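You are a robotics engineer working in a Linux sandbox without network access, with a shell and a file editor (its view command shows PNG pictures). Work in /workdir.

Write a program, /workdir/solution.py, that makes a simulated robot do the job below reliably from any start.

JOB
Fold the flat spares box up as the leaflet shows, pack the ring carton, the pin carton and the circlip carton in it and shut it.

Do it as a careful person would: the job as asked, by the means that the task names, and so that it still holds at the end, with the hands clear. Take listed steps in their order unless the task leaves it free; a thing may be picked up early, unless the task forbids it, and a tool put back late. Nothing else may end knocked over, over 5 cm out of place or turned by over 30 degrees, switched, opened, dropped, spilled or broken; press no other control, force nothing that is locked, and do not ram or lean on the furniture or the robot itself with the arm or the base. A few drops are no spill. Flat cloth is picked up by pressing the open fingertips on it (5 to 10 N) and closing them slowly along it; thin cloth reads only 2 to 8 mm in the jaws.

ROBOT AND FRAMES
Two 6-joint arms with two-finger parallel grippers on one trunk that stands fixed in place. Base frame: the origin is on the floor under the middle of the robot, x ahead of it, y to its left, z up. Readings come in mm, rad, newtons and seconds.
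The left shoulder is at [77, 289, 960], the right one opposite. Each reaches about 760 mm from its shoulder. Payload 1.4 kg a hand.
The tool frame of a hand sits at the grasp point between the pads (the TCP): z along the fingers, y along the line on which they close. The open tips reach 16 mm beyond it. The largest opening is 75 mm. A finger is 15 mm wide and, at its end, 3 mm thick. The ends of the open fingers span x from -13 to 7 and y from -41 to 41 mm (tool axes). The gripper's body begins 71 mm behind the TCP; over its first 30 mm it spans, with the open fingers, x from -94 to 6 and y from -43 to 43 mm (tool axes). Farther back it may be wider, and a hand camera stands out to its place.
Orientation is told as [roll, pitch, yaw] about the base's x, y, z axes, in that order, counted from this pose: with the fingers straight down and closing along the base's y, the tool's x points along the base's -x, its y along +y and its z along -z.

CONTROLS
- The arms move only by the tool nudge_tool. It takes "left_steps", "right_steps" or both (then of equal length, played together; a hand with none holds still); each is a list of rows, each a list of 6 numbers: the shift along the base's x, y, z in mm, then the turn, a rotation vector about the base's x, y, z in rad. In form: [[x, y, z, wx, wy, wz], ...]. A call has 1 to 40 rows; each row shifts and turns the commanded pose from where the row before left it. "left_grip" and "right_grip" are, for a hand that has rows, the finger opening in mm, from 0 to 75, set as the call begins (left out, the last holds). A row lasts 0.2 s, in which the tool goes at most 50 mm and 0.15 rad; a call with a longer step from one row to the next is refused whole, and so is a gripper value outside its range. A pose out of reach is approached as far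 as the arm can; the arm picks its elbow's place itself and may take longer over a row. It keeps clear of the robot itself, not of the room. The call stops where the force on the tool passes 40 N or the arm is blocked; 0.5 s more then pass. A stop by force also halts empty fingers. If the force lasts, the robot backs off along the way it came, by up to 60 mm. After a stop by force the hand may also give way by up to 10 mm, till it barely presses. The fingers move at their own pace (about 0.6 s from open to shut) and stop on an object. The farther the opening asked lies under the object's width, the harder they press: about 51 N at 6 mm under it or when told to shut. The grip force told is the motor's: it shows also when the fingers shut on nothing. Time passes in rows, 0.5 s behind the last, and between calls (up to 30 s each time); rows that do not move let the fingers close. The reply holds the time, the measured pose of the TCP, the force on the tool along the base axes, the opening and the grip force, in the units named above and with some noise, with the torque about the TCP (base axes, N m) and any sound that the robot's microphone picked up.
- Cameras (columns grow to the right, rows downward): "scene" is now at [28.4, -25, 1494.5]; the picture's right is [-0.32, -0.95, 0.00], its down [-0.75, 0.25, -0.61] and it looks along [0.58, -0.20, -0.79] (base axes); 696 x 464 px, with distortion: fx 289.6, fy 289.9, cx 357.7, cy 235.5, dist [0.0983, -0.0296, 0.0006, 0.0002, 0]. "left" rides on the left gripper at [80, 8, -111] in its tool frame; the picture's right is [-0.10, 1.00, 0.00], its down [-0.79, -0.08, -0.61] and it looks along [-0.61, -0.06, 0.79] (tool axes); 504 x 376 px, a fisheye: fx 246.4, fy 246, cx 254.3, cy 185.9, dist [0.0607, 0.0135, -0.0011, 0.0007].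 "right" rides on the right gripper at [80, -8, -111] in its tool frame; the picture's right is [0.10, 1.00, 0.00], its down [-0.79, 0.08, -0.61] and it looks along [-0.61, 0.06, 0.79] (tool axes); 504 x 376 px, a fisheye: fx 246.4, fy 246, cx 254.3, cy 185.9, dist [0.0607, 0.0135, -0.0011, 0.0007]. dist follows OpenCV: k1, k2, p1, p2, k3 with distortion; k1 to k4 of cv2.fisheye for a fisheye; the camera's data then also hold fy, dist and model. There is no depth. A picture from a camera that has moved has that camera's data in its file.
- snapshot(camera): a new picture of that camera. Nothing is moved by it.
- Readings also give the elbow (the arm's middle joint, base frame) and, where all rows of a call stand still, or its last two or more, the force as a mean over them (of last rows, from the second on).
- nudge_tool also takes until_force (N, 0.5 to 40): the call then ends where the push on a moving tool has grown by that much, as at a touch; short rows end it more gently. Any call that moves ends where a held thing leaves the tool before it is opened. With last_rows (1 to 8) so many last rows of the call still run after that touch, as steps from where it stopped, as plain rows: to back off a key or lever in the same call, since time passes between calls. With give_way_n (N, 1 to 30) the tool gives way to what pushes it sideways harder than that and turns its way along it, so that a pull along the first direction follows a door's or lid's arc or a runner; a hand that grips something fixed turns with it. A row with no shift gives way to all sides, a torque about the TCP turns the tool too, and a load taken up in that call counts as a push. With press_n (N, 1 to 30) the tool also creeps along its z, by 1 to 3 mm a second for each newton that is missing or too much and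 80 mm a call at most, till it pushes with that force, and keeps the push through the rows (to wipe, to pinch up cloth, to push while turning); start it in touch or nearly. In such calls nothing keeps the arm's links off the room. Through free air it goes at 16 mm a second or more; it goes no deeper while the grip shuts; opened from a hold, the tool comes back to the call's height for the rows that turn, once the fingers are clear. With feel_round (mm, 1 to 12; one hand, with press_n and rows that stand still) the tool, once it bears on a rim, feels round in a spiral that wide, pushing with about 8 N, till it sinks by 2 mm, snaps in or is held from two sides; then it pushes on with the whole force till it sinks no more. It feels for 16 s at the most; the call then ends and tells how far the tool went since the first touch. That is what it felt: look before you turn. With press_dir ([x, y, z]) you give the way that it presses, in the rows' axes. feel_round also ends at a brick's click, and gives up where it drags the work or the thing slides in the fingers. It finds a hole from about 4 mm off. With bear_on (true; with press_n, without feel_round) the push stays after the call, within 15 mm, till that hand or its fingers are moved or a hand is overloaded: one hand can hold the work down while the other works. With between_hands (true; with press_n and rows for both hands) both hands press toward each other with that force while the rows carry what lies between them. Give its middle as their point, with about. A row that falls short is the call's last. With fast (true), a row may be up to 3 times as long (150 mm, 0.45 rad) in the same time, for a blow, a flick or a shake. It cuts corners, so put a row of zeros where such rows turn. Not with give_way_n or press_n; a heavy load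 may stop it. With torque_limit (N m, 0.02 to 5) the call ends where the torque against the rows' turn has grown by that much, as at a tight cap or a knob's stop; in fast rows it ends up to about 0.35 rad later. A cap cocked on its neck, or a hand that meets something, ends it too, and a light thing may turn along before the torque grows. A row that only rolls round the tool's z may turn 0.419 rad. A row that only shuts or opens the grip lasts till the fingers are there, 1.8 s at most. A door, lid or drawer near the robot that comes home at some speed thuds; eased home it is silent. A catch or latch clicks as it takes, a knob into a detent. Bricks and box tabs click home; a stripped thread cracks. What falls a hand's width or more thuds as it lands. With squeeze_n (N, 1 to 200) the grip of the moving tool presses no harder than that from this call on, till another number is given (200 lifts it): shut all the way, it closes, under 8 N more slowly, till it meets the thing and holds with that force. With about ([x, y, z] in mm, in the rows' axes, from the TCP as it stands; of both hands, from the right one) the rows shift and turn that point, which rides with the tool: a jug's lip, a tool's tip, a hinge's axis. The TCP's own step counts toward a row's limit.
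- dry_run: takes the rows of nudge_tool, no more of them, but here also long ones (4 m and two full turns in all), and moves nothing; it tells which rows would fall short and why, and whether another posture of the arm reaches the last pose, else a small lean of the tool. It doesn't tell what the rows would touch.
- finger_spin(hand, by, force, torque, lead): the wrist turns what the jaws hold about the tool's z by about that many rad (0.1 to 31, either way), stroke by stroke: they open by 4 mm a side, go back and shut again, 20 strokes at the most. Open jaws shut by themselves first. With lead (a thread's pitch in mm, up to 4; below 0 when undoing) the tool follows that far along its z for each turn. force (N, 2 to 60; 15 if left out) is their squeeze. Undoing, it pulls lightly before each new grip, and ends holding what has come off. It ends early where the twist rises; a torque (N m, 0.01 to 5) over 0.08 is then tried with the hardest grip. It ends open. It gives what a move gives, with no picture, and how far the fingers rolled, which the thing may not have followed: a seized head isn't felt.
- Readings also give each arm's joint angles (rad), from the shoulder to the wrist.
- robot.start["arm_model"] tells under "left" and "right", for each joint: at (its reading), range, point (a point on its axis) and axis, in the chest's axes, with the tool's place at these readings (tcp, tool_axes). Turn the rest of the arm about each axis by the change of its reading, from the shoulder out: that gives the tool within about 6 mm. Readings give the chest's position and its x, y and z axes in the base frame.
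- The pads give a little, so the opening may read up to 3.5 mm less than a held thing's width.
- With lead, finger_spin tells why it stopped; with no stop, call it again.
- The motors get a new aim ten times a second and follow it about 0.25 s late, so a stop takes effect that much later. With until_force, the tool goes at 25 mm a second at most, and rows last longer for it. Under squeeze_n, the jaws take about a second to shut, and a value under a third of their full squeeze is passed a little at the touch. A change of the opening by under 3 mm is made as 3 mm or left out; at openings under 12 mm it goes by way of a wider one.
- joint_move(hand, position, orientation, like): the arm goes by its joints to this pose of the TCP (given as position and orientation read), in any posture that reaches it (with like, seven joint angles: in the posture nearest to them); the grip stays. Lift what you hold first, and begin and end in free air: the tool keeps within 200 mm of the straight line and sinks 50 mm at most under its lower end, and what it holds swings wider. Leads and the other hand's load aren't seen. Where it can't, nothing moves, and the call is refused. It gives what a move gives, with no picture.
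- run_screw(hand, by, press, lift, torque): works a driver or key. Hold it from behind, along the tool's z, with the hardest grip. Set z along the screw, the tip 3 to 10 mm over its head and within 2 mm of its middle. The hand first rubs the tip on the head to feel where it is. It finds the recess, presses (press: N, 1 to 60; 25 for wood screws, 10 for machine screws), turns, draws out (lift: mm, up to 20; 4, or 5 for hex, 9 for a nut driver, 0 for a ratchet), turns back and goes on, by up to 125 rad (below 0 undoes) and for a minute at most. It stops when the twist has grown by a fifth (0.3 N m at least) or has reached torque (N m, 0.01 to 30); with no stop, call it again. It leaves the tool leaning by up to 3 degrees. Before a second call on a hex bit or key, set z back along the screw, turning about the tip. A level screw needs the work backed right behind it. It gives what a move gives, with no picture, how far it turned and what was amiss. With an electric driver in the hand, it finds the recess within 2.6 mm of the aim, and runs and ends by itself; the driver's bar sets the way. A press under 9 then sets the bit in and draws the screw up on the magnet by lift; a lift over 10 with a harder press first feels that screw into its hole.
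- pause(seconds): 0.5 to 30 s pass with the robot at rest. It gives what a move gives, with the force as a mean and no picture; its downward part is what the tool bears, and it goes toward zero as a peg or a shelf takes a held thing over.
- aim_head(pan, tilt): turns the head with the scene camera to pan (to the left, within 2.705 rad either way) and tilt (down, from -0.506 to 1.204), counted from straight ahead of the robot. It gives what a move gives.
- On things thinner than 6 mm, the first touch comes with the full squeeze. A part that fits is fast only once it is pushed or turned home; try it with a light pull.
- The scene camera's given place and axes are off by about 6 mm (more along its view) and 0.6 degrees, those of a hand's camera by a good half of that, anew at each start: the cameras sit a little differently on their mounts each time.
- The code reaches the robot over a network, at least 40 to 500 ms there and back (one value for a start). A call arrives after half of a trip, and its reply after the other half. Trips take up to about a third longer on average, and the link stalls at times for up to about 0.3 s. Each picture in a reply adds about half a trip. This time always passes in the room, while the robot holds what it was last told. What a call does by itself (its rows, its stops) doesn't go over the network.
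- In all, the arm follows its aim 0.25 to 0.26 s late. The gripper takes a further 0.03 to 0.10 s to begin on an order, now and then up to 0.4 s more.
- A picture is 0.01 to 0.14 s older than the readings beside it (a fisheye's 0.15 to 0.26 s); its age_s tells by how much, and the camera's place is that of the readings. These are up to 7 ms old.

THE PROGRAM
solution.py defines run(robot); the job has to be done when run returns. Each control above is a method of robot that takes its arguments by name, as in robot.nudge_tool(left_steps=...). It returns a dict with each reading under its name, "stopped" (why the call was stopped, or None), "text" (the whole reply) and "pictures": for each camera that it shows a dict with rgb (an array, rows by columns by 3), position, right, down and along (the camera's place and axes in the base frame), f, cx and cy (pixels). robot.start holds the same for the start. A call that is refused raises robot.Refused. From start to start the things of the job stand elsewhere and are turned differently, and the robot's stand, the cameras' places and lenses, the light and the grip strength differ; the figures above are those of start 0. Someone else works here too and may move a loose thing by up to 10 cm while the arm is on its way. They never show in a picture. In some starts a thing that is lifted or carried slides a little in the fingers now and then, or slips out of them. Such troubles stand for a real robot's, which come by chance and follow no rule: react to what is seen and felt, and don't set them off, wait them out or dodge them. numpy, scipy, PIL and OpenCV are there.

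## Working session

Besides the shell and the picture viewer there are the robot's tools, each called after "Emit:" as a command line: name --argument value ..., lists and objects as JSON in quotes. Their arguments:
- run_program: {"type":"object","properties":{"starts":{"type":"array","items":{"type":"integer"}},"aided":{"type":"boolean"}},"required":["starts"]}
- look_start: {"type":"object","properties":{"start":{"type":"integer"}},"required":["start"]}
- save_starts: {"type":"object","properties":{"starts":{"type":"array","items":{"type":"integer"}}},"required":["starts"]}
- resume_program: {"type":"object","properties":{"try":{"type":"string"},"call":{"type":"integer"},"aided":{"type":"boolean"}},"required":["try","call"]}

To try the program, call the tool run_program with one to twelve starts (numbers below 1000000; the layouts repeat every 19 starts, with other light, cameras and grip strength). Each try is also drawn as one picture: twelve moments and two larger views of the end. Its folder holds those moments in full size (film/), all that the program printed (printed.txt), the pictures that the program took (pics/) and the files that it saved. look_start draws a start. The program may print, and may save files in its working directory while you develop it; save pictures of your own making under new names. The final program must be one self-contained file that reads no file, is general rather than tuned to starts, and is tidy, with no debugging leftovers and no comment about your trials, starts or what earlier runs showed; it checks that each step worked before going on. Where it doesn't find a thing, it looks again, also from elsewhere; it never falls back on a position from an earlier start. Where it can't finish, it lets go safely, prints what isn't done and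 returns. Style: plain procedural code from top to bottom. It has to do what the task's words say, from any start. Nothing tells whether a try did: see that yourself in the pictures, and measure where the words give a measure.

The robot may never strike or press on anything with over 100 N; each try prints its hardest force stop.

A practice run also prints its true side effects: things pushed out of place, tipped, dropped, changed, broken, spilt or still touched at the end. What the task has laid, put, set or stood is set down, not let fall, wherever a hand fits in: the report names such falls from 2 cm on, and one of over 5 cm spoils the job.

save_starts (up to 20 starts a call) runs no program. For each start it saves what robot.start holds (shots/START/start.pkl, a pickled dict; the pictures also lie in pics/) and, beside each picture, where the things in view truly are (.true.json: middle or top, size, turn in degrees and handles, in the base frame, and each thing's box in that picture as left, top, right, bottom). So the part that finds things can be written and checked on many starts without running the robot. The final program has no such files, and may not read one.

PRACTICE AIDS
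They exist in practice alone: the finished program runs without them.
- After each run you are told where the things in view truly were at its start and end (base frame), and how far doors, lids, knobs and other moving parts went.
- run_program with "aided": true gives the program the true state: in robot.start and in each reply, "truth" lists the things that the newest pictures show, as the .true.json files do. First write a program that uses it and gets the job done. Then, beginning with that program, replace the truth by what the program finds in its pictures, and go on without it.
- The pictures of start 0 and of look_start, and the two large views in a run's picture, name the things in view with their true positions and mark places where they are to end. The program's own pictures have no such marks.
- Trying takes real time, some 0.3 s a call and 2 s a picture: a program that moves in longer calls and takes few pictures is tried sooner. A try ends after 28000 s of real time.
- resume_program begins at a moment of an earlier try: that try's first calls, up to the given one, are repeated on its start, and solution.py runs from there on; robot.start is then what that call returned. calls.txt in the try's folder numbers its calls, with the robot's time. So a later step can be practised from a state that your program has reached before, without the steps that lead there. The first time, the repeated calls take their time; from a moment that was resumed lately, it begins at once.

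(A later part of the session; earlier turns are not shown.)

```bash
cd /workdir; sed -n 24,207p src/b_state.py
```

```text
def new_job(robot):
    start = robot.start
    spread = np.concatenate([[1, 1, 15, 1e-4, 1e-4, 1e-2], [1e-3] * 14, [4, 4, 6, .008, .008, .008],
                             ARM_SPREAD, ARM_SPREAD])
    job = SimpleNamespace(robot=robot, x=np.zeros(len(spread)), cov=np.diag(spread ** 2), arms={}, reply=start,
                          cartons={}, packed={}, leaflet=(np.array([3000.0, 0, 0]), np.eye(3)), table=None,
                          footing=None, clicks=0, locked=False, before=np.zeros(len(PANELS) - 1), tried=[],
                          variety=0.0, random=np.random.default_rng(0))
    job.x[2] = TABLE_GUESS + HALF_CARD
    for hand in HANDS:
        tool = told_tool(start, hand)
        camera = told_pose(start["pictures"][hand])
        q = solve_joints(hand, *tool)[0]
        job.arms[hand] = SimpleNamespace(
            q=q, aim=q.copy(), way=np.zeros(6), opening=start[hand + "_grip_width"], lost=0.001,
            mount=(local(tool, camera[0]), tool[1].T @ camera[1]), lag_scale=np.ones(6), holds=None,
            hold_aim=None, gripping=False, asked=75.0, load=None)
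    return job


def box_pose(x):
    return x[:3].copy(), spin(2, x[5]) @ spin(1, x[4]) @ spin(0, x[3])


def in_box(job, point):
    return place(box_pose(job.x), point)


def box_heading(job, way):
    """Base-frame heading of a level direction of the box frame."""
    return job.x[5] + heading_of(way)


def table_height(job):
    return job.x[2] - HALF_CARD


def present_panels(job):
    return panel_poses(box_pose(job.x), job.x[FOLDS])


def folded(job, angles):
    """The panels' poses with some creases at other angles."""
    return panel_poses(box_pose(job.x), [angles.get(p.name, now) for p, now in zip(PANELS[1:], job.x[FOLDS])])


def fold(job, name):
    return job.x[FOLDS][INDEX[name] - 1]


def expect(job, name, angle, spread):
    """Tells the filter that a crease has been moved."""
    i = FOLDS.start + INDEX[name] - 1
    job.x[i] = angle
    job.cov[i, :] = job.cov[:, i] = 0
    job.cov[i, i] = spread ** 2


def expect_curl(job, angle, spread):
    """Tells the filter the angle between the front and the inner wall, which the rim's two creases share."""
    share = np.interp(angle, [0, 60 * DEG, np.pi], [0, 52 * DEG, 78 * DEG])
    expect(job, "rim", share, spread)
    expect(job, "inner", angle - share, 4 * DEG)


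def crease_spreads(job):
    return np.sqrt(np.diag(job.cov)[FOLDS])


def doubt(job, creases, spread):
    """Tells the filter that creases (panel indices) may have given, but for those that the tabs have locked."""
    i = [FOLDS.start + k - 1 for k in creases if not (job.locked and PANELS[k].name in LOCKED_PANELS)]
    job.cov[i, i] += spread ** 2


def loosen(job, shift=0.0, folds=0.0):
    """Tells the filter that the box may have slid and its bent creases may have crept."""
    job.cov[STAND, STAND] += (shift * np.array([1, 1, 1 / 120])) ** 2
    doubt(job, 1 + np.flatnonzero(np.abs(job.x[FOLDS]) > 3 * DEG), folds)


def twin(job):
    """A copy of the job whose filter may be changed freely."""
    return SimpleNamespace(**{**vars(job), "x": job.x.copy(), "cov": job.cov.copy()})


def joint_terms(hand, q, way):
    """What each joint's error is made of: a constant, a wandering rest, runout, sag and play."""
    load = gravity_load(hand, q)
    one = np.ones_like(load)
    return np.stack([one, one, np.sin(q - HOME_JOINTS), np.cos(q - HOME_JOINTS) - 1,
                     load - [0, 7, 5, 0.4, 0, 0], way * one, np.tanh(load / 0.05)], -2)


def arm_errors(job, hand):
    values = job.x[ARM[hand]].reshape(-1, 6)
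    return values[:JOINT_TERMS], values[JOINT_TERMS], values[JOINT_TERMS + 1]


def true_chain(job, hand, q, way):
    joints, foot, _ = arm_errors(job, hand)
    position, rot, points, axes = chain(hand, q + (joint_terms(hand, q, way) * joints).sum(-2))
    lean = (ARM_BASE[hand] + foot[:3], turn(foot[3:]))
    return (place(lean, position - ARM_BASE[hand]), lean[1] @ rot,
            place(lean, points - ARM_BASE[hand]), axes @ lean[1].T)


def joint_lag(job, hand, q):
    """How far each joint stays behind its aim through friction."""
    return (JOINT_LAG + LAG_PER_LOAD * np.abs(gravity_load(hand, q))) * job.arms[hand].lag_scale


def joint_strain(job, hand):
    """The torque (N m) with which each joint pushes, beyond what friction explains."""
    arm = job.arms[hand]
    lag = 1.2 * joint_lag(job, hand, arm.q)
    return JOINT_STIFFNESS * (arm.aim - arm.q - np.clip(arm.aim - arm.q, -lag, lag))


def tool_pose(job, hand):
    arm = job.arms[hand]
    return true_chain(job, hand, arm.q - JOINT_FLEX * joint_strain(job, hand), arm.way)[:2]


def tip_place(job, hand, tip=TIP):
    return place(tool_pose(job, hand), tip)


def motor_joints(job, hand, position, rot):
    """The joint readings at which the true hand has these poses, and their room to the joints' ends."""
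    joints, foot, _ = arm_errors(job, hand)
    lean = (ARM_BASE[hand] + foot[:3], turn(foot[3:]))
    true, room = solve_joints(hand, local(lean, position) + ARM_BASE[hand], lean[1].T @ rot)
    q = true - joints[0]
    q = true - (joint_terms(hand, q, 0.0) * joints).sum(-2)
    bend = q[..., 2] - np.arctan2(FOREARM[2], FOREARM[0])
    spare_reach = (UPPER_ARM + np.linalg.norm(FOREARM)) * (np.cos(0.1) - np.cos(bend / 2))
    slack = np.min([np.minimum(q - JOINT_LOW, JOINT_HIGH - q).min(-1), bend - 0.2, spare_reach / 100], 0)
    return q, np.where(room < -0.1, room, slack)


def camera_mount(job, hand):
    mount, error = job.arms[hand].mount, arm_errors(job, hand)[2]
    return mount[0] + error[:3], turn(error[3:]) @ mount[1]


def camera_state(job, name, picture):
    """The camera's true pose, and how a change of the filter's state shifts and turns it."""
    told = told_pose(picture)
    slope = np.zeros((6, len(job.x)))
    if name == "scene":
        error = job.x[HEAD]
        slope[:, HEAD] = np.kron(np.eye(2), told[1])
        return (place(told, error[:3]), told[1] @ turn(error[3:])), slope
    arm = job.arms[name]
    rot = told[1] @ arm.mount[1].T
    q = solve_joints(name, told[0] - rot @ arm.mount[0], rot)[0]
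    position, rot, points, axes = true_chain(job, name, q, arm.way)
    mount = camera_mount(job, name)
    eye = place((position, rot), mount[0])
    twist = twist_matrix(points, axes, eye)
    foot = np.hstack([np.eye(6)[:, :3], twist_matrix(ARM_BASE[name], np.eye(3), eye)])
    slope[:, ARM[name]] = np.hstack([twist * term for term in joint_terms(name, q, arm.way)]
                                    + [foot, np.kron(np.eye(2), rot)])
    return (eye, rot @ mount[1]), slope


def absorb(job, slope, prior, change, posterior):
    """Takes into the filter what a fit found out about the quantities slope @ state."""
    gain = np.linalg.solve(prior, slope @ job.cov).T
    job.x = job.x + gain @ change
    job.cov = job.cov - gain @ (prior - posterior) @ gain.T
    job.cov = (job.cov + job.cov.T) / 2


def take_reply(job, reply):
    job.reply = reply
    job.clicks += sum(line.count("click") for line in reply["text"].splitlines() if line.startswith("heard"))
    for hand in HANDS:
        arm = job.arms[hand]
        q = solve_joints(hand, *told_tool(reply, hand))[0]
        keep = np.exp(-np.linalg.norm(q - arm.q) ** 1.5 / 0.8)
```

```bash
cd /workdir; cat src/k_walls.py
```

```text
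# ---------------------------------------------------------------- walls and ears

FLAT_STANDS = [(420, 50, 0)]  # x, y and yaw (degrees) at which the hands get at the flat box well


def pry_move(crease, panel, spots, tops, attempt):
    """tops are the tilts (degrees) to which the hand may go, the best first."""
    return SimpleNamespace(planner=plan_pry, player=pry_edge, liked=FLAT_STANDS, fair=3.3, crease=crease, panel=panel,
                           spots=np.array(spots, float), tops=np.array(tops) * DEG, squeeze=(9, 8, 12)[attempt % 3])


def lift_move(crease, panel, spots, rise, giving=None, stride=10):
    return SimpleNamespace(planner=plan_lift, player=lift_edge, liked=FLAT_STANDS, fair=3.5, support="floor",
                           crease=crease, panel=panel, spots=np.array(spots, float), rise=rise * DEG,
                           giving=giving or {}, stride=stride)


def stroke_move(panel, keys, pushes, spots, depth, by_tip=0, stride=24, thrust=0, extra=1.2, back=0.25, rise=0):
    """keys are the crease angles that the stroke passes, pushes the forces there."""
    return SimpleNamespace(planner=plan_stroke, player=play_stroke, liked=FLAT_STANDS, fair=3.5, support="floor",
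                           panel=panel, keys=keys, pushes=pushes, spots=np.array(spots, float),
                           outward=np.sign(spots[0][0]) * EX, depth=depth, by_tip=by_tip, stride=stride,
                           thrust=thrust, extra=extra, back=back, rise=rise)


def side_move(job, s, attempt=0):
    name = "side" + TAG[s]
    now, spots = fold(job, name), [(s * 144.6, v) for v in (0, -45, 45)]
    if now < 3 * DEG:
        return pry_move(name, name, [(s * 144.6, v) for v in (0, -35, 35)], [36, 24], attempt)
    if now < 28 * DEG:
        return lift_move(name, name, spots, 68)
    return stroke_move(name, [{name: now}, {name: 135 * DEG}], [3, 3.4], spots, 11, stride=18, thrust=1, extra=2.2, rise=35)


def raise_sides(job):
    for s in sorted(TAG, key=lambda s: plan_pry(job, side_move(job, s)).total):
        name, misses = "side" + TAG[s], 0
        while fold(job, name) < 70 * DEG:
            if misses > 7:
                raise Failed("a side wall does not stand up")
            before = fold(job, name)
            try_move(job, side_move(job, s, misses), misses)
            misses += fold(job, name) < before + 5 * DEG


def ear_move(job, end, s, attempt):
    name, wall = end + " ear" + TAG[s], "side" + TAG[s]
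    now, upright = fold(job, name), fold(job, wall)
    keys = [{name: now, wall: upright},
            {name: now + 20 * DEG, wall: max(upright, 88 * DEG) if now < 40 * DEG else upright},
            {name: max(90 * DEG, now + 25 * DEG), wall: upright},
            {name: min(132 + 10 * attempt, 150) * DEG, wall: upright - 5 * DEG}]
    return stroke_move(name, keys, [0.9] * 4, [(s * 141, 114.3 * (1 if end == "back" else -1))], 27, by_tip=3, back=0.3)


def fold_ears(job):
    for end in ("front", "back"):
        for s in TAG:
            for attempt in range(6):
                if fold(job, end + " ear" + TAG[s]) > 65 * DEG:
                    break
                try_move(job, ear_move(job, end, s, attempt), attempt)
            else:
                raise Failed("an ear does not stay folded in")
    square_sides(job, 72 * DEG)


def square_sides(job, least):
    """Pushes the side walls upright if they lean out."""
    for s in TAG:
        name = "side" + TAG[s]
        if fold(job, name) < least:
            spots = [(s * 144.6, v) for v in (0, -30, 30)]
            try_move(job, stroke_move(name, [{name: fold(job, name)}, {name: 92 * DEG}], [1, 1.5], spots, 11, extra=1), 0)


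def front_edge_height(job):
    return place(present_panels(job)[INDEX["inner"]], [0, -170.6, 0])[2] - job.x[2]


def front_move(job, attempt):
    spots = [(u, -170.6) for u in (0, -15, 15)]
    if front_edge_height(job) > 3:
        return lift_move("front", "inner", spots, 76 - 0.8 * fold(job, "front") / DEG)
    if attempt % 4 == 3:
        return lift_move("front", "inner", spots, 36)
    return pry_move("rim", "inner", spots, [30, 22], attempt)


def raise_front(job):
    misses = 0
    while fold(job, "front") < 24 * DEG:
        if misses > 9:
            raise Failed("the front wall does not come up")
        before = front_edge_height(job)
        try_move(job, front_move(job, misses), misses)
        misses += front_edge_height(job) < before + 3


# ---------------------------------------------------------------- rolling the inner wall over

ROLL_OPENING = 66.0


def roll_track(job, stages, sizes, u):
    """The track on which a fingertip curls the inner front wall over."""
    poses = [stage[INDEX["inner"]] for stage in stages]
    normals = np.array([pose[1][:, 2] for pose in poses])
    points = np.array([place(pose, [u, -149, -HALF_CARD]) for pose in poses])
    back = np.clip(normals @ box_pose(job.x)[1][:, 1], 0, 1)[:, None]
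    return SimpleNamespace(points=points - normals * back * (2.5 + 3 * back ** 4), normals=normals,
                           forces=sizes[:, None] * normals, steering=0.1)


def plan_roll(job, move):
    inward = box_pose(job.x)[1][:, 1]
    stages, sizes = stroke_stages(job, move, 6)
    choices = tool_choices(heading_of(inward), [0], np.arange(-45, 46, 7.5), [90, 270], False)
    tips = lowest_point(choices) * [1, 0, 1] + np.sign(choices[:, :, 1] @ inward)[:, None] * EY * ROLL_OPENING / 2
    tips[np.abs(choices[:, 2, 0]) < 0.01, 0] = TIP[0]
    options = []
    for u in (0, -12, 12):
        track = roll_track(job, stages, sizes, u)
        points = np.vstack([track.points, in_box(job, [[u, -32, 52], [u, -46, 6], [0, -34, 74]])])
        forces = np.vstack([track.forces, np.outer([-14, -4, 0], EZ)])
        rots = np.repeat(choices[:, None], len(points), 1)
        positions = points - np.einsum("nkij,nj->nki", rots, tips)
        for hand in HANDS:
            rated = path_costs(job, hand, positions, rots, ROLL_OPENING, stages, forces, ["inner", "rim"], FINGER_SIDE != 0)
            rated.costs += 5 * (1 + choices[rated.keep, 2, 2]) + 0.01 * abs(u)
            options += [SimpleNamespace(hand=hand, cost=rated.costs[i], balls=rated.balls[i], aimed=rated.aimed[i],
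                                        rot=choices[rated.keep[i]], tip=tips[rated.keep[i]], at=u,
                                        points=track.points, forces=track.forces) for i in best_few(rated, 5)]
    return pair_up(job, options, "floor", stages)


def box_tip(job, plan):
    return local(box_pose(job.x), tip_place(job, plan.hand, plan.tip))


def lean_on(job, plan, point, force, rows=5):
    """Takes the plan's tip to a point, while its push changes to force (both in the box frame)."""
    forces = np.linspace(plan.force, box_pose(job.x)[1] @ force, rows + 1)[1:]
    points = np.linspace(tip_place(job, plan.hand, plan.tip), in_box(job, point), rows + 1)[1:]
    plan.force = forces[-1]
    through(job, plan.hand, points, plan.rot, plan.tip, forces, forces)


def capture_ears(job, plan):
    """Eases and presses the inner wall by turns till it has drawn the side walls in and slips past the ears.

    The finger bears near the rim, which makes the crease under the rim give before the one beyond it.
    """
    pull = 2.0
    for _ in range(8):
        _, ahead, height = box_tip(job, plan)
        if height < 43:
            return
        if ahead < -53:
            lean_on(job, plan, [plan.at, ahead, 68], [0, 0, 0], 3)
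        lean_on(job, plan, [plan.at, -46, min(height + 8, 64)], [0, 0.9, -1.6], 4)
        wait(job, 1)
        lean_on(job, plan, [plan.at, -44, min(height, 58)], [0, 0, -8], 3)
        lean_on(job, plan, [plan.at, -46, min(height, 55) - 3], [0, -pull, -18], 3)
        for _ in range(3):
            if box_tip(job, plan)[2] > 43:
                wait(job, 4)
        pull = np.clip(pull + 0.15 * (box_tip(job, plan)[1] + 48), 0.5, 4)
    raise Failed("the inner wall does not go down")


def move_jaws(job, plan, opening, squeeze, point, force, tilt=0):
    """Takes the middle between the fingertips to a point while its push changes to force (both in the box frame).

    The hand ends tilted into the box by tilt (degrees). Returns the opening.
    """
    hand, middle, axes = plan.hand, plan.tip * [1, 0, 1], box_pose(job.x)[1]
    goal = at_tip(in_box(job, point), turn(-tilt * DEG * axes[:, 0]) @ plan.rot, middle)
    forces = np.linspace(plan.force, axes @ force, 6)[1:]
    plan.force = forces[-1]
    follow(job, {hand: line(tool_pose(job, hand), goal, tip=middle, rows=5)}, {hand: opening}, rest=3,
           pushes={hand: forces}, squeeze_n=squeeze)
    return job.arms[hand].opening


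def pinch_rolled(job, plan):
    """Pinches the inner wall against the front wall, then rocks the hand so that it drags the tabs into their slots.

    Tells whether the walls have come together.
    """
    lean_on(job, plan, [plan.at, -47, 28], [0, -3, -4.5])
    job.arms[plan.hand].gripping = True
    move_jaws(job, plan, 20, 25, [plan.at, -63, 24], [0, -3, -4])
    move_jaws(job, plan, 24, 25, [plan.at, -61, 14], [0, -1, -6])
    for squeeze, height in ((30, 10), (40, 3), (50, 3), (50, 3)):
        opening = move_jaws(job, plan, 0, squeeze, [plan.at, -68, height], [0, 0, -4])
        if opening < 13:
            break
    if not 5 < opening < 13:
        return False
    for tilt in (5, 9, 12, 15):
        if job.clicks < 2:
            move_jaws(job, plan, 0, squeeze, [plan.at, -68, box_tip(job, plan)[2]], [0, 0, -8], tilt)
    return True


def press_tabs(job, hand, rot):
    """Presses on the rim till both tabs have clicked home."""
    plan = SimpleNamespace(hand=hand, rot=rot, tip=lowest_point(rot), force=np.zeros(3))
    slide(job, hand, at_tip(in_box(job, [0, -67, 79]), rot, plan.tip), 12, grip=0, tip=plan.tip, rest=2)
    if glance(job, hand) < 0.65 or job.arms[hand].opening > 3:
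        raise Failed("the inner wall has sprung open")
    for u in (0, -25, 25):
        if job.clicks >= 2:
            return
        lean_on(job, plan, [u, -67.5, 62], [0, 0, 0])
        lean_on(job, plan, [u, -67.5, 56], [0, 0, 0], 2)
        for force in (3, 8, 14, 20):
            if job.clicks < 2:
                lean_on(job, plan, [u, -67.5, 50], [0, 0, -force])
        lean_on(job, plan, [u, -67.5, 52], [0, 0, 0])
        lean_on(job, plan, [u, -67.5, 72], [0, 0, 0])


def expect_rolled(job):
    for name, angle in zip(LOCKED_PANELS, (89.5, 80, 99, 89.5, 89.5, 88.7, 88.7)):
        expect(job, name, angle * DEG, 1.5 * DEG)


def roll_over(job, move, plan):
    """Curls the inner wall over with one finger of the open hand, pinches it against the front wall and locks it."""
    hand, rot, tip = plan.hand, plan.rot, plan.tip
    take_hold(job, plan)
    for last in (False, True):
        move.keys[0] = {name: fold(job, name) for name in move.keys[0]}
        track, inward = roll_track(job, *stroke_stages(job, move, 30), plan.at), box_pose(job.x)[1][:, 1]
        overhang = (track.points[0] - place(present_panels(job)[INDEX["inner"]], [plan.at, -170.6, 0])) @ inward
        behind = track.points[0] - (14 + max(overhang, 0)) * inward
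        if not last:
            travel(job, hand, at_tip(behind + 26 * EZ, rot, tip), ROLL_OPENING)
            glance(job, hand)
    through(job, hand, [behind + 16 * EZ, behind + 7 * EZ, *np.linspace(behind, track.points[0], 4)], rot, tip)
    expect(job, "front", 55 * DEG, 25 * DEG)
    expect_curl(job, 50 * DEG, 35 * DEG)
    doubt(job, [INDEX[name] for name in ("side-", "side+", "front ear-", "front ear+")], 10 * DEG)
    plan.force = push_along(job, plan, track, 14, 1, 16)[1]
    capture_ears(job, plan)
    caught = pinch_rolled(job, plan)
    open_jaws(job, hand, WIDE)
    if not caught:
        raise Failed("the inner wall was not caught")
    expect_rolled(job)
    stand_off(job, hand, 76)
    press_tabs(job, hand, rot)
    if job.clicks < 2:
        raise Failed("the tabs have not clicked")


def roll_move(job):
    names = ("front", "rim", "inner")
    keys = [{name: fold(job, name) for name in names}]
    keys += [{name: max(angle * DEG, fold(job, name)) for name, angle in zip(names, angles)}
             for angles in ((90, 6, 5), (94, 30, 14), (94, 58, 20))]
    return SimpleNamespace(planner=plan_roll, player=roll_over, liked=FLAT_STANDS, fair=3.5, panel="inner", keys=keys,
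                           pushes=[0.5, 2.6, 5.9, 7.8])


def lock_front(job):
    job.clicks = 0
    for attempt in range(6):
        square_sides(job, 66 * DEG)
        raise_front(job)
        try_move(job, roll_move(job), attempt)
        if job.clicks >= 2 and fold(job, "front") > 80 * DEG:
            expect_rolled(job)
            job.locked = True
            return
    raise Failed("the inner wall's tabs have not clicked home")


def back_ear_move(job, s):
    name = "back ear" + TAG[s]
    keys = [{name: fold(job, name)}, {name: 110 * DEG}, {name: 155 * DEG}]
    return stroke_move(name, keys, [0.4, 0.9, 1], [(s * 141, 110.3)], 20, back=0.2)


def square_back_ears(job):
    for s in TAG:
        for attempt in range(4):
            if fold(job, "back ear" + TAG[s]) < 84 * DEG:
                try_move(job, back_ear_move(job, s), attempt)
```

```bash
cd /workdir; cat src/g_survey.py src/j_slide.py
```

```text
# ---------------------------------------------------------------- looking round

def take_view(job, name):
    return new_view(job, name, take_picture(job, name))


def look(job, name):
    """Takes a picture and corrects the filter by the box's edges in it."""
    view = take_view(job, name)
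    fit_box(job, view)
    return view


def glance(job, hand):
    """Checks the box with a hand's camera, and with the other cameras too if anything is in doubt.

    Returns the share of the box's outline that the hand's camera bears out.
    """
    loosen(job, 1.0, 0.5 * DEG)
    views, trial = [take_view(job, hand)], twin(job)
    fit_box(trial, views[0])
    if crease_spreads(job).max() > 6 * DEG or fit_share(views) < 0.75:
        views, trial = views + [take_view(job, name) for name in (OTHER[hand], "scene")], twin(job)
        read_creases(trial, views)
    if fit_share(views) < 0.65 and fit_share(views[2:]) < 0.85:
        raise Failed("the box does not look as it should")
    job.x, job.cov = trial.x, trial.cov
    return fit_share(views[:1])


def aim_head(job, pan):
    take_reply(job, job.robot.aim_head(pan=float(pan), tilt=1.0))


def fold_guesses(job):
    """The crease angles that are expected and, if they differ much, those from before the last move."""
    sprung = np.where(crease_spreads(job) > 9 * DEG, job.before, job.x[FOLDS])
    return [job.x[FOLDS].copy(), sprung][:1 + int(np.abs(sprung - job.x[FOLDS]).max() > 15 * DEG)]


def locate_box(job, near, reach, yaws):
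    """Searches the head camera's pictures for the box. Returns the view that shows it."""
    for pan in (0.0, -0.5, 0.5):
        aim_head(job, heading_of(near) + pan)
        view = take_view(job, "scene")
        for folds in fold_guesses(job):
            trial = twin(job)
            trial.x[FOLDS] = folds
            score, x, y, yaw = find_box(trial, view, near, reach, yaws)
            trial.x[STAND] = x, y, wrap(yaw)
            loosen(trial, shift=12)
            read_creases(trial, [view])
            if score > 0.3 and fit_share([view]) > 0.65:
                job.x, job.cov = trial.x, trial.cov
                return view
    raise Failed("the box was not found")


def look_again(job):
    """With the hands parked, finds where the box is and how it is folded. Returns the head camera's view."""
    loosen(job, 4, 5 * DEG)
    aim_head(job, heading_of(job.x))
    views, fits = [take_view(job, name) for name in ("scene", *HANDS)], []
    for folds in fold_guesses(job):
        trial = twin(job)
        trial.x[FOLDS] = folds
        read_creases(trial, views)
        doubt(trial, 1 + np.flatnonzero(crease_spreads(job) > 9 * DEG), 12 * DEG)
        fits.append((read_creases(trial, views), fit_share(views[:1]), trial))
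    _, share, trial = max(fits, key=lambda fit: fit[0])
    if share > 0.85:
        job.x, job.cov = trial.x, trial.cov
    else:
        locate_box(job, job.x[:2], 200, job.x[5] + np.arange(-60, 61, 4) * DEG)
        read_creases(job, views)
    return views[0]


def view_pose(job, hand, target, distance, twist=0.0, sideways=0.0):
    """A clear pose from which the hand's camera sees target just beyond the fingertips, or None."""
    toward = bearing(hand, target)
    eye, axes = camera_mount(job, hand)
    for lean in np.arange(0, 1.0, 0.1):
        rot = hand_rotation(toward + twist, np.hypot(lean, sideways), toward + np.arctan2(sideways, lean))
        position = target - rot @ (eye + distance * unit(axes @ [0, -0.2, 1]))
        position[2] = max(position[2], job.x[2] + 75)
        q, room = motor_joints(job, hand, position, rot)
        if room > 0.12 and hand_gaps(job, hand, q[None], WIDE, present_panels(job))[1][0] > 25:
            return position, rot
    return None


def calibrate(job, hand):
    """Looks at the flat blank from several postures, which shows the arm's and the camera's errors."""
    fingers = 0
    for twist, sideways, distance in ((0, 0, 300), (0.9, 0.3, 260), (-0.9, -0.3, 260), (0, 0, 235)):
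        pose = view_pose(job, hand, in_box(job, [0, 30, 0]), distance, twist, sideways)
        if pose is None:
            continue
        travel(job, hand, pose, WIDE)
        wait(job, 0.5)
        picture = take_picture(job, hand)
        if fingers < 2:
            fingers += fit_fingers(job, hand, picture)
        view, trial = new_view(job, hand, picture), twin(job)
        fit_box(trial, view)
        if fit_share([view]) > 0.7:
            job.x, job.cov = trial.x, trial.cov
        else:
            park(job, hand)
            look_again(job)
    park(job, hand)


def note_cartons(job, view, names):
    """Notes where a view shows these cartons. Returns those that it does not show."""
    return [name for name in names if not find_carton(job, view, name, np.array([420.0, 0, 0]), 480)]


def search_cartons(job, names):
    """Looks for cartons with the head, then with the hands' cameras. Returns those that were not found."""
    for pan in (-0.4, 0.3):
        if names:
            aim_head(job, pan)
            names = note_cartons(job, look(job, "scene"), names)
    aim_head(job, heading_of(job.x))
    for hand, x, y in (("right", 270, -120), ("right", 480, -120), ("left", 270, 150), ("left", 480, 150)):
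        pose = view_pose(job, hand, np.array([x, y, job.x[2]]), 330) if names else None
        if pose is not None:
            travel(job, hand, pose, WIDE)
            names = note_cartons(job, look(job, hand), names)
            park(job, hand)
    return names


def survey(job):
    """Finds the blank, the leaflet, the table and the cartons, and the errors of the arms and cameras."""
    paths = {hand: line(tool_pose(job, hand), park_pose(hand), rows=12) for hand in HANDS}
    follow(job, paths, {hand: WIDE for hand in HANDS}, free=True)
    view = locate_box(job, np.array([400.0, 80.0]), 400, np.arange(0, 360, 4) * DEG)
    for pan in (0.7, -0.3):
        if find_leaflet(job, view):
            break
        aim_head(job, pan)
        view = look(job, "scene")
    for hand in HANDS:
        calibrate(job, hand)
    aim_head(job, heading_of(job.x))
    view = look(job, "scene")
    find_leaflet(job, view)
    find_table(job, view)
    search_cartons(job, note_cartons(job, view, CARTON_SIZE))
    note_footing(job)


# ---------------------------------------------------------------- sliding the box to where the hands can work

def stand_poses(job, stands):
    """Poses of the box for rows of x, y and yaw."""
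    return np.concatenate([stands[..., :2], np.full_like(stands[..., :1], job.x[2])], -1), spin(2, stands[..., 2])


def stand_costs(job, stands):
    """Rates places for the box by its room from other things and by how well the table bears its floor."""
    poses = panel_poses((np.zeros(3), np.eye(3)), job.x[FOLDS])
    spots = grid_points(np.linspace(-75, 75, 6), np.arange(-160, 250, 25), [0])
    card = np.vstack([place(pose, np.vstack([EDGES.at[EDGES.panel == k][::4], spots[outside(PANELS[k], spots) <= 0]]))
                      for k, pose in enumerate(poses)])
    origins, rots = stand_poses(job, stands)
    points = origins[..., None, :] + turned(rots, card)
    floor = origins[..., None, :] + turned(rots, grid_points([-WALL_U, WALL_U], [-WALL_V, WALL_V], [0]))
    return (crowding(thing_gaps(job, points).min(-1), 8, 28) + 3 * (~on_table(job, floor)).sum(-1)
            + crowding(block_gaps(SHELF_POSE, SHELF_HALF, points).min(-1), 4, 40))


def wall_pinches(job):
    """Spots and tool rotations, in the box frame, at which a standing wall can be pinched, and what they cost."""
    leans = np.arange(-40, 41, 10)
    if job.locked:
        walls = [(HOLD_SPOTS["front"][::2], tool_choices(np.pi / 2, [0], leans, [90, 270]))]
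    else:
        walls = [(grid_points([s * (WALL_U + 24 / np.tan(fold(job, "side" + TAG[s])))], [-30, 0, 30], [24]),
                  tool_choices(heading_of(-s * EX), [12, 0, -10], leans, [90, 270]))
                 for s in (-1, 1) if fold(job, "side" + TAG[s]) > 62 * DEG]
    pairs = [(spot, rot) for spots, rots in walls for spot in spots for rot in rots]
    return np.reshape([p[0] for p in pairs], (-1, 3)), np.reshape([p[1] for p in pairs], (-1, 3, 3))


def slide_pieces(job, route):
    """Splits a route of the box into pieces that one pinch each can do. Returns None if it cannot be done."""
    spots, rots = wall_pinches(job)
    held = spots - np.einsum("nij,nj->ni", rots, lowest_point(rots) * [1, 0, 1])
    origins, axes = stand_poses(job, route)
    positions, turns = origins + np.einsum("kij,nj->nki", axes, held), axes @ rots[:, None]
    touched = FRONT_PANELS if job.locked else ("side-", "side+")
    balls = arm_balls("left", np.zeros((len(rots), 6)), positions[:, 0], turns[:, 0], PINCH_OPENING)
    gaps = card_gaps(present_panels(job), balls, touched, FINGER_SIDE != 0)[:, :-len(LINK_BALLS)].min(1)
    costs = np.full((2,) + positions.shape[:2], np.inf)
    for i, hand in enumerate(HANDS):
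        for k in range(len(route)):
            rated = path_costs(job, hand, positions[:, k, None], turns[:, k, None], PINCH_OPENING, [], np.zeros(3))
            costs[i, rated.keep, k] = rated.costs + (crowding(gaps, 3, 10) + 2 * (1 + rots[:, 2, 2]))[rated.keep]
    pieces, first = [], 0
    while first < len(route) - 1:
        worst = np.maximum.accumulate(costs[..., first:], -1)
        steps = (worst < 3).sum(-1) - 1
        if steps.max() < 1 or len(pieces) > 3:
            return None
        i, n = np.unravel_index(worst[..., steps.max()].argmin(), steps.shape)
        pieces.append(SimpleNamespace(hand=HANDS[i], spot=spots[n], rot=rots[n],
                                      route=route[first:first + steps.max() + 1]))
        first += steps.max()
    return pieces


def plan_slide(job, goal):
    """A clear way for the box to the place goal, as pieces, or None."""
    start, count = job.x[STAND], 120
    moves = np.tile([*(goal - start)[:2], wrap(goal[2] - start[2])], (count, 1))
    if abs(moves[0, 2]) > 2:
        moves[::2, 2] -= np.sign(moves[0, 2]) * 2 * np.pi
    share = np.linspace(0, 1, int(np.linalg.norm(moves[0] * [1, 1, 300]) / 22) + 6)[:, None]
    waves, bows = np.sin(np.pi * share * [1, 2, 3]) / [1, 2, 3], np.zeros((3, 3))
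    for spread in (1, 0.6, 0.3, 0.15):
        bows = bows + job.random.normal(0, spread, (count, 3, 3)) * np.linspace(0, 1, count)[:, None, None] * [80, 80, 0.3]
        routes = start + share * moves[:, None] + waves @ bows
        crowded = stand_costs(job, routes)
        crowded -= crowded[0, 0] * (1 - share[:, 0]) ** 2
        lengths = np.linalg.norm(np.diff(routes, axis=1) * [1, 1, 200], axis=-1).sum(1)
        ranks = np.argsort(crowded.max(1) + crowded.mean(1) + lengths / 200)
        for k in ranks[:2]:
            pieces = slide_pieces(job, routes[k]) if crowded[k].max() < 2.5 else None
            if pieces:
                return pieces
        bows, moves = bows[ranks[0]], moves[[ranks[0]] * count]
    return None


def slide_box(job, piece):
    """Pinches a wall and slides the box along a route."""
    hand = piece.hand
    park(job, OTHER[hand])
    pinch_wall(job, hand, piece.spot, box_pose(job.x)[1] @ piece.rot)
    tool, box, thickness = tool_pose(job, hand), box_pose(job.x), job.arms[hand].opening
    held = local(box, tool[0]), box[1].T @ tool[1]
    share = np.linspace(0, 1, 2 * len(piece.route))
    route = between(piece.route, share * (len(piece.route) - 1))
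    off = job.x[STAND] - route[0]
    origins, axes = stand_poses(job, route + np.outer(1 - share, [*off[:2], wrap(off[2])]))
    origins[:-1, 2] += 3
    stopped = follow(job, {hand: (origins + axes @ held[0], axes @ held[1])})
    tool = tool_pose(job, hand)
    rot = tool[1] @ held[1].T
    job.x[STAND] = *(tool[0] - rot @ held[0])[:2], heading_of(rot[:, 0])
    loosen(job, 6, 3 * DEG)
    if stopped or job.arms[hand].opening < thickness - 1.2:
        raise Failed("the box did not follow the hand")
    stand_off(job, hand)
    aim_head(job, heading_of(job.x))
    glance(job, hand)


def imagined(job, stand):
    """A copy of the job with the box at another place and both hands free."""
    trial = twin(job)
    trial.x[STAND] = stand
    trial.arms = {hand: SimpleNamespace(**{**vars(arm), "holds": None}) for hand, arm in job.arms.items()}
    return trial


def stands_to_try(job, liked):
    """Free places for the box, well apart, from those nearest to a liked one or to its mirror image on."""
    liked = liked + [(x, -y, 180 - yaw) for x, y, yaw in liked]
    stands = grid_points(np.arange(260, 541, 15), np.arange(-300, 301, 15), np.arange(-180, 180, 7.5) * DEG)

    def apart(other):
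        offsets = stands - other
        return np.hypot(np.hypot(offsets[:, 0], 0.6 * offsets[:, 1]), 130 * wrap(offsets[:, 2]))

    ranks = np.min([apart([x, y, yaw * DEG]) for x, y, yaw in liked], 0) + 0.12 * apart(job.x[STAND])
    ranks += 25 * (np.cos(stands[:, 2]) * np.cos(job.x[5]) < 0)
    nearest = np.argsort(ranks)[:12000]
    stands, ranks = stands[nearest], ranks[nearest]
    costs = stand_costs(job, stands)
    ranks = np.where(costs < 1.5, ranks + 25 * costs, np.inf)
    picks = []
    while len(picks) < 80 and np.isfinite(ranks.min()):
        picks.append(stands[ranks.argmin()])
        ranks[apart(picks[-1]) < 32] = np.inf
    return picks


def slide_for(job, move, total):
    """The pieces of a slide to a place at which a move costs clearly less than total; none if there is no such place."""
    best, pieces = total - 1, []
    for tried, stand in enumerate(stands_to_try(job, move.liked)):
        if best < move.fair - 1 + 0.12 * tried and (pieces or tried > 24):
            break
        total = move.planner(imagined(job, stand), move).total
        way = plan_slide(job, stand) if total < best else None
        if way:
            best, pieces = total, way
    return pieces


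def find_plan(job, move):
    """Plans a move. Where the hands cannot do it well, the box is first slid to a better place."""
    plan = move.planner(job, move)
    for _ in range(3):
        pieces = slide_for(job, move, plan.total) if plan.total > move.fair and len(wall_pinches(job)[0]) else []
        if not pieces:
            break
        for piece in pieces:
            slide_box(job, piece)
        plan = move.planner(job, move)
    if plan is NO_PLAN:
        raise Failed("the hands cannot get at the box")
    return plan


def let_go(job):
    """Frees both hands, the one that holds the box down last, and parks them."""
    for hand in sorted(HANDS, key=lambda h: job.arms[h].holds is not None):
        if np.linalg.norm(tool_pose(job, hand)[0] - park_pose(hand)[0]) > 40:
            stand_off(job, hand, np.clip(job.x[2] + 72 - tip_place(job, hand)[2], 45, 75))
    first, second = sorted(HANDS, key=lambda h: -tool_pose(job, h)[0][2])
    try:
        park(job, first)
    except Failed:
        stand_off(job, first)
    park(job, second)
    park(job, first)


def try_move(job, move, attempt):
    """Plans and plays a move; later attempts go about it differently. After trouble it lets go and looks again."""
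    job.variety, job.before = 0.5 * attempt, job.x[FOLDS].copy()
    job.tried = job.tried if attempt else []
    try:
        job.tried = job.tried + [find_plan(job, move)]
        move.player(job, move, job.tried[-1])
    except (Failed, job.robot.Refused):
        let_go(job)
        doubt(job, PANELS[INDEX[move.panel]].line, 20 * DEG)
        look_again(job)
    if (job.x[FOLDS] - job.before).max() > 8 * DEG:
        job.tried = []
    job.variety = 0.0
```

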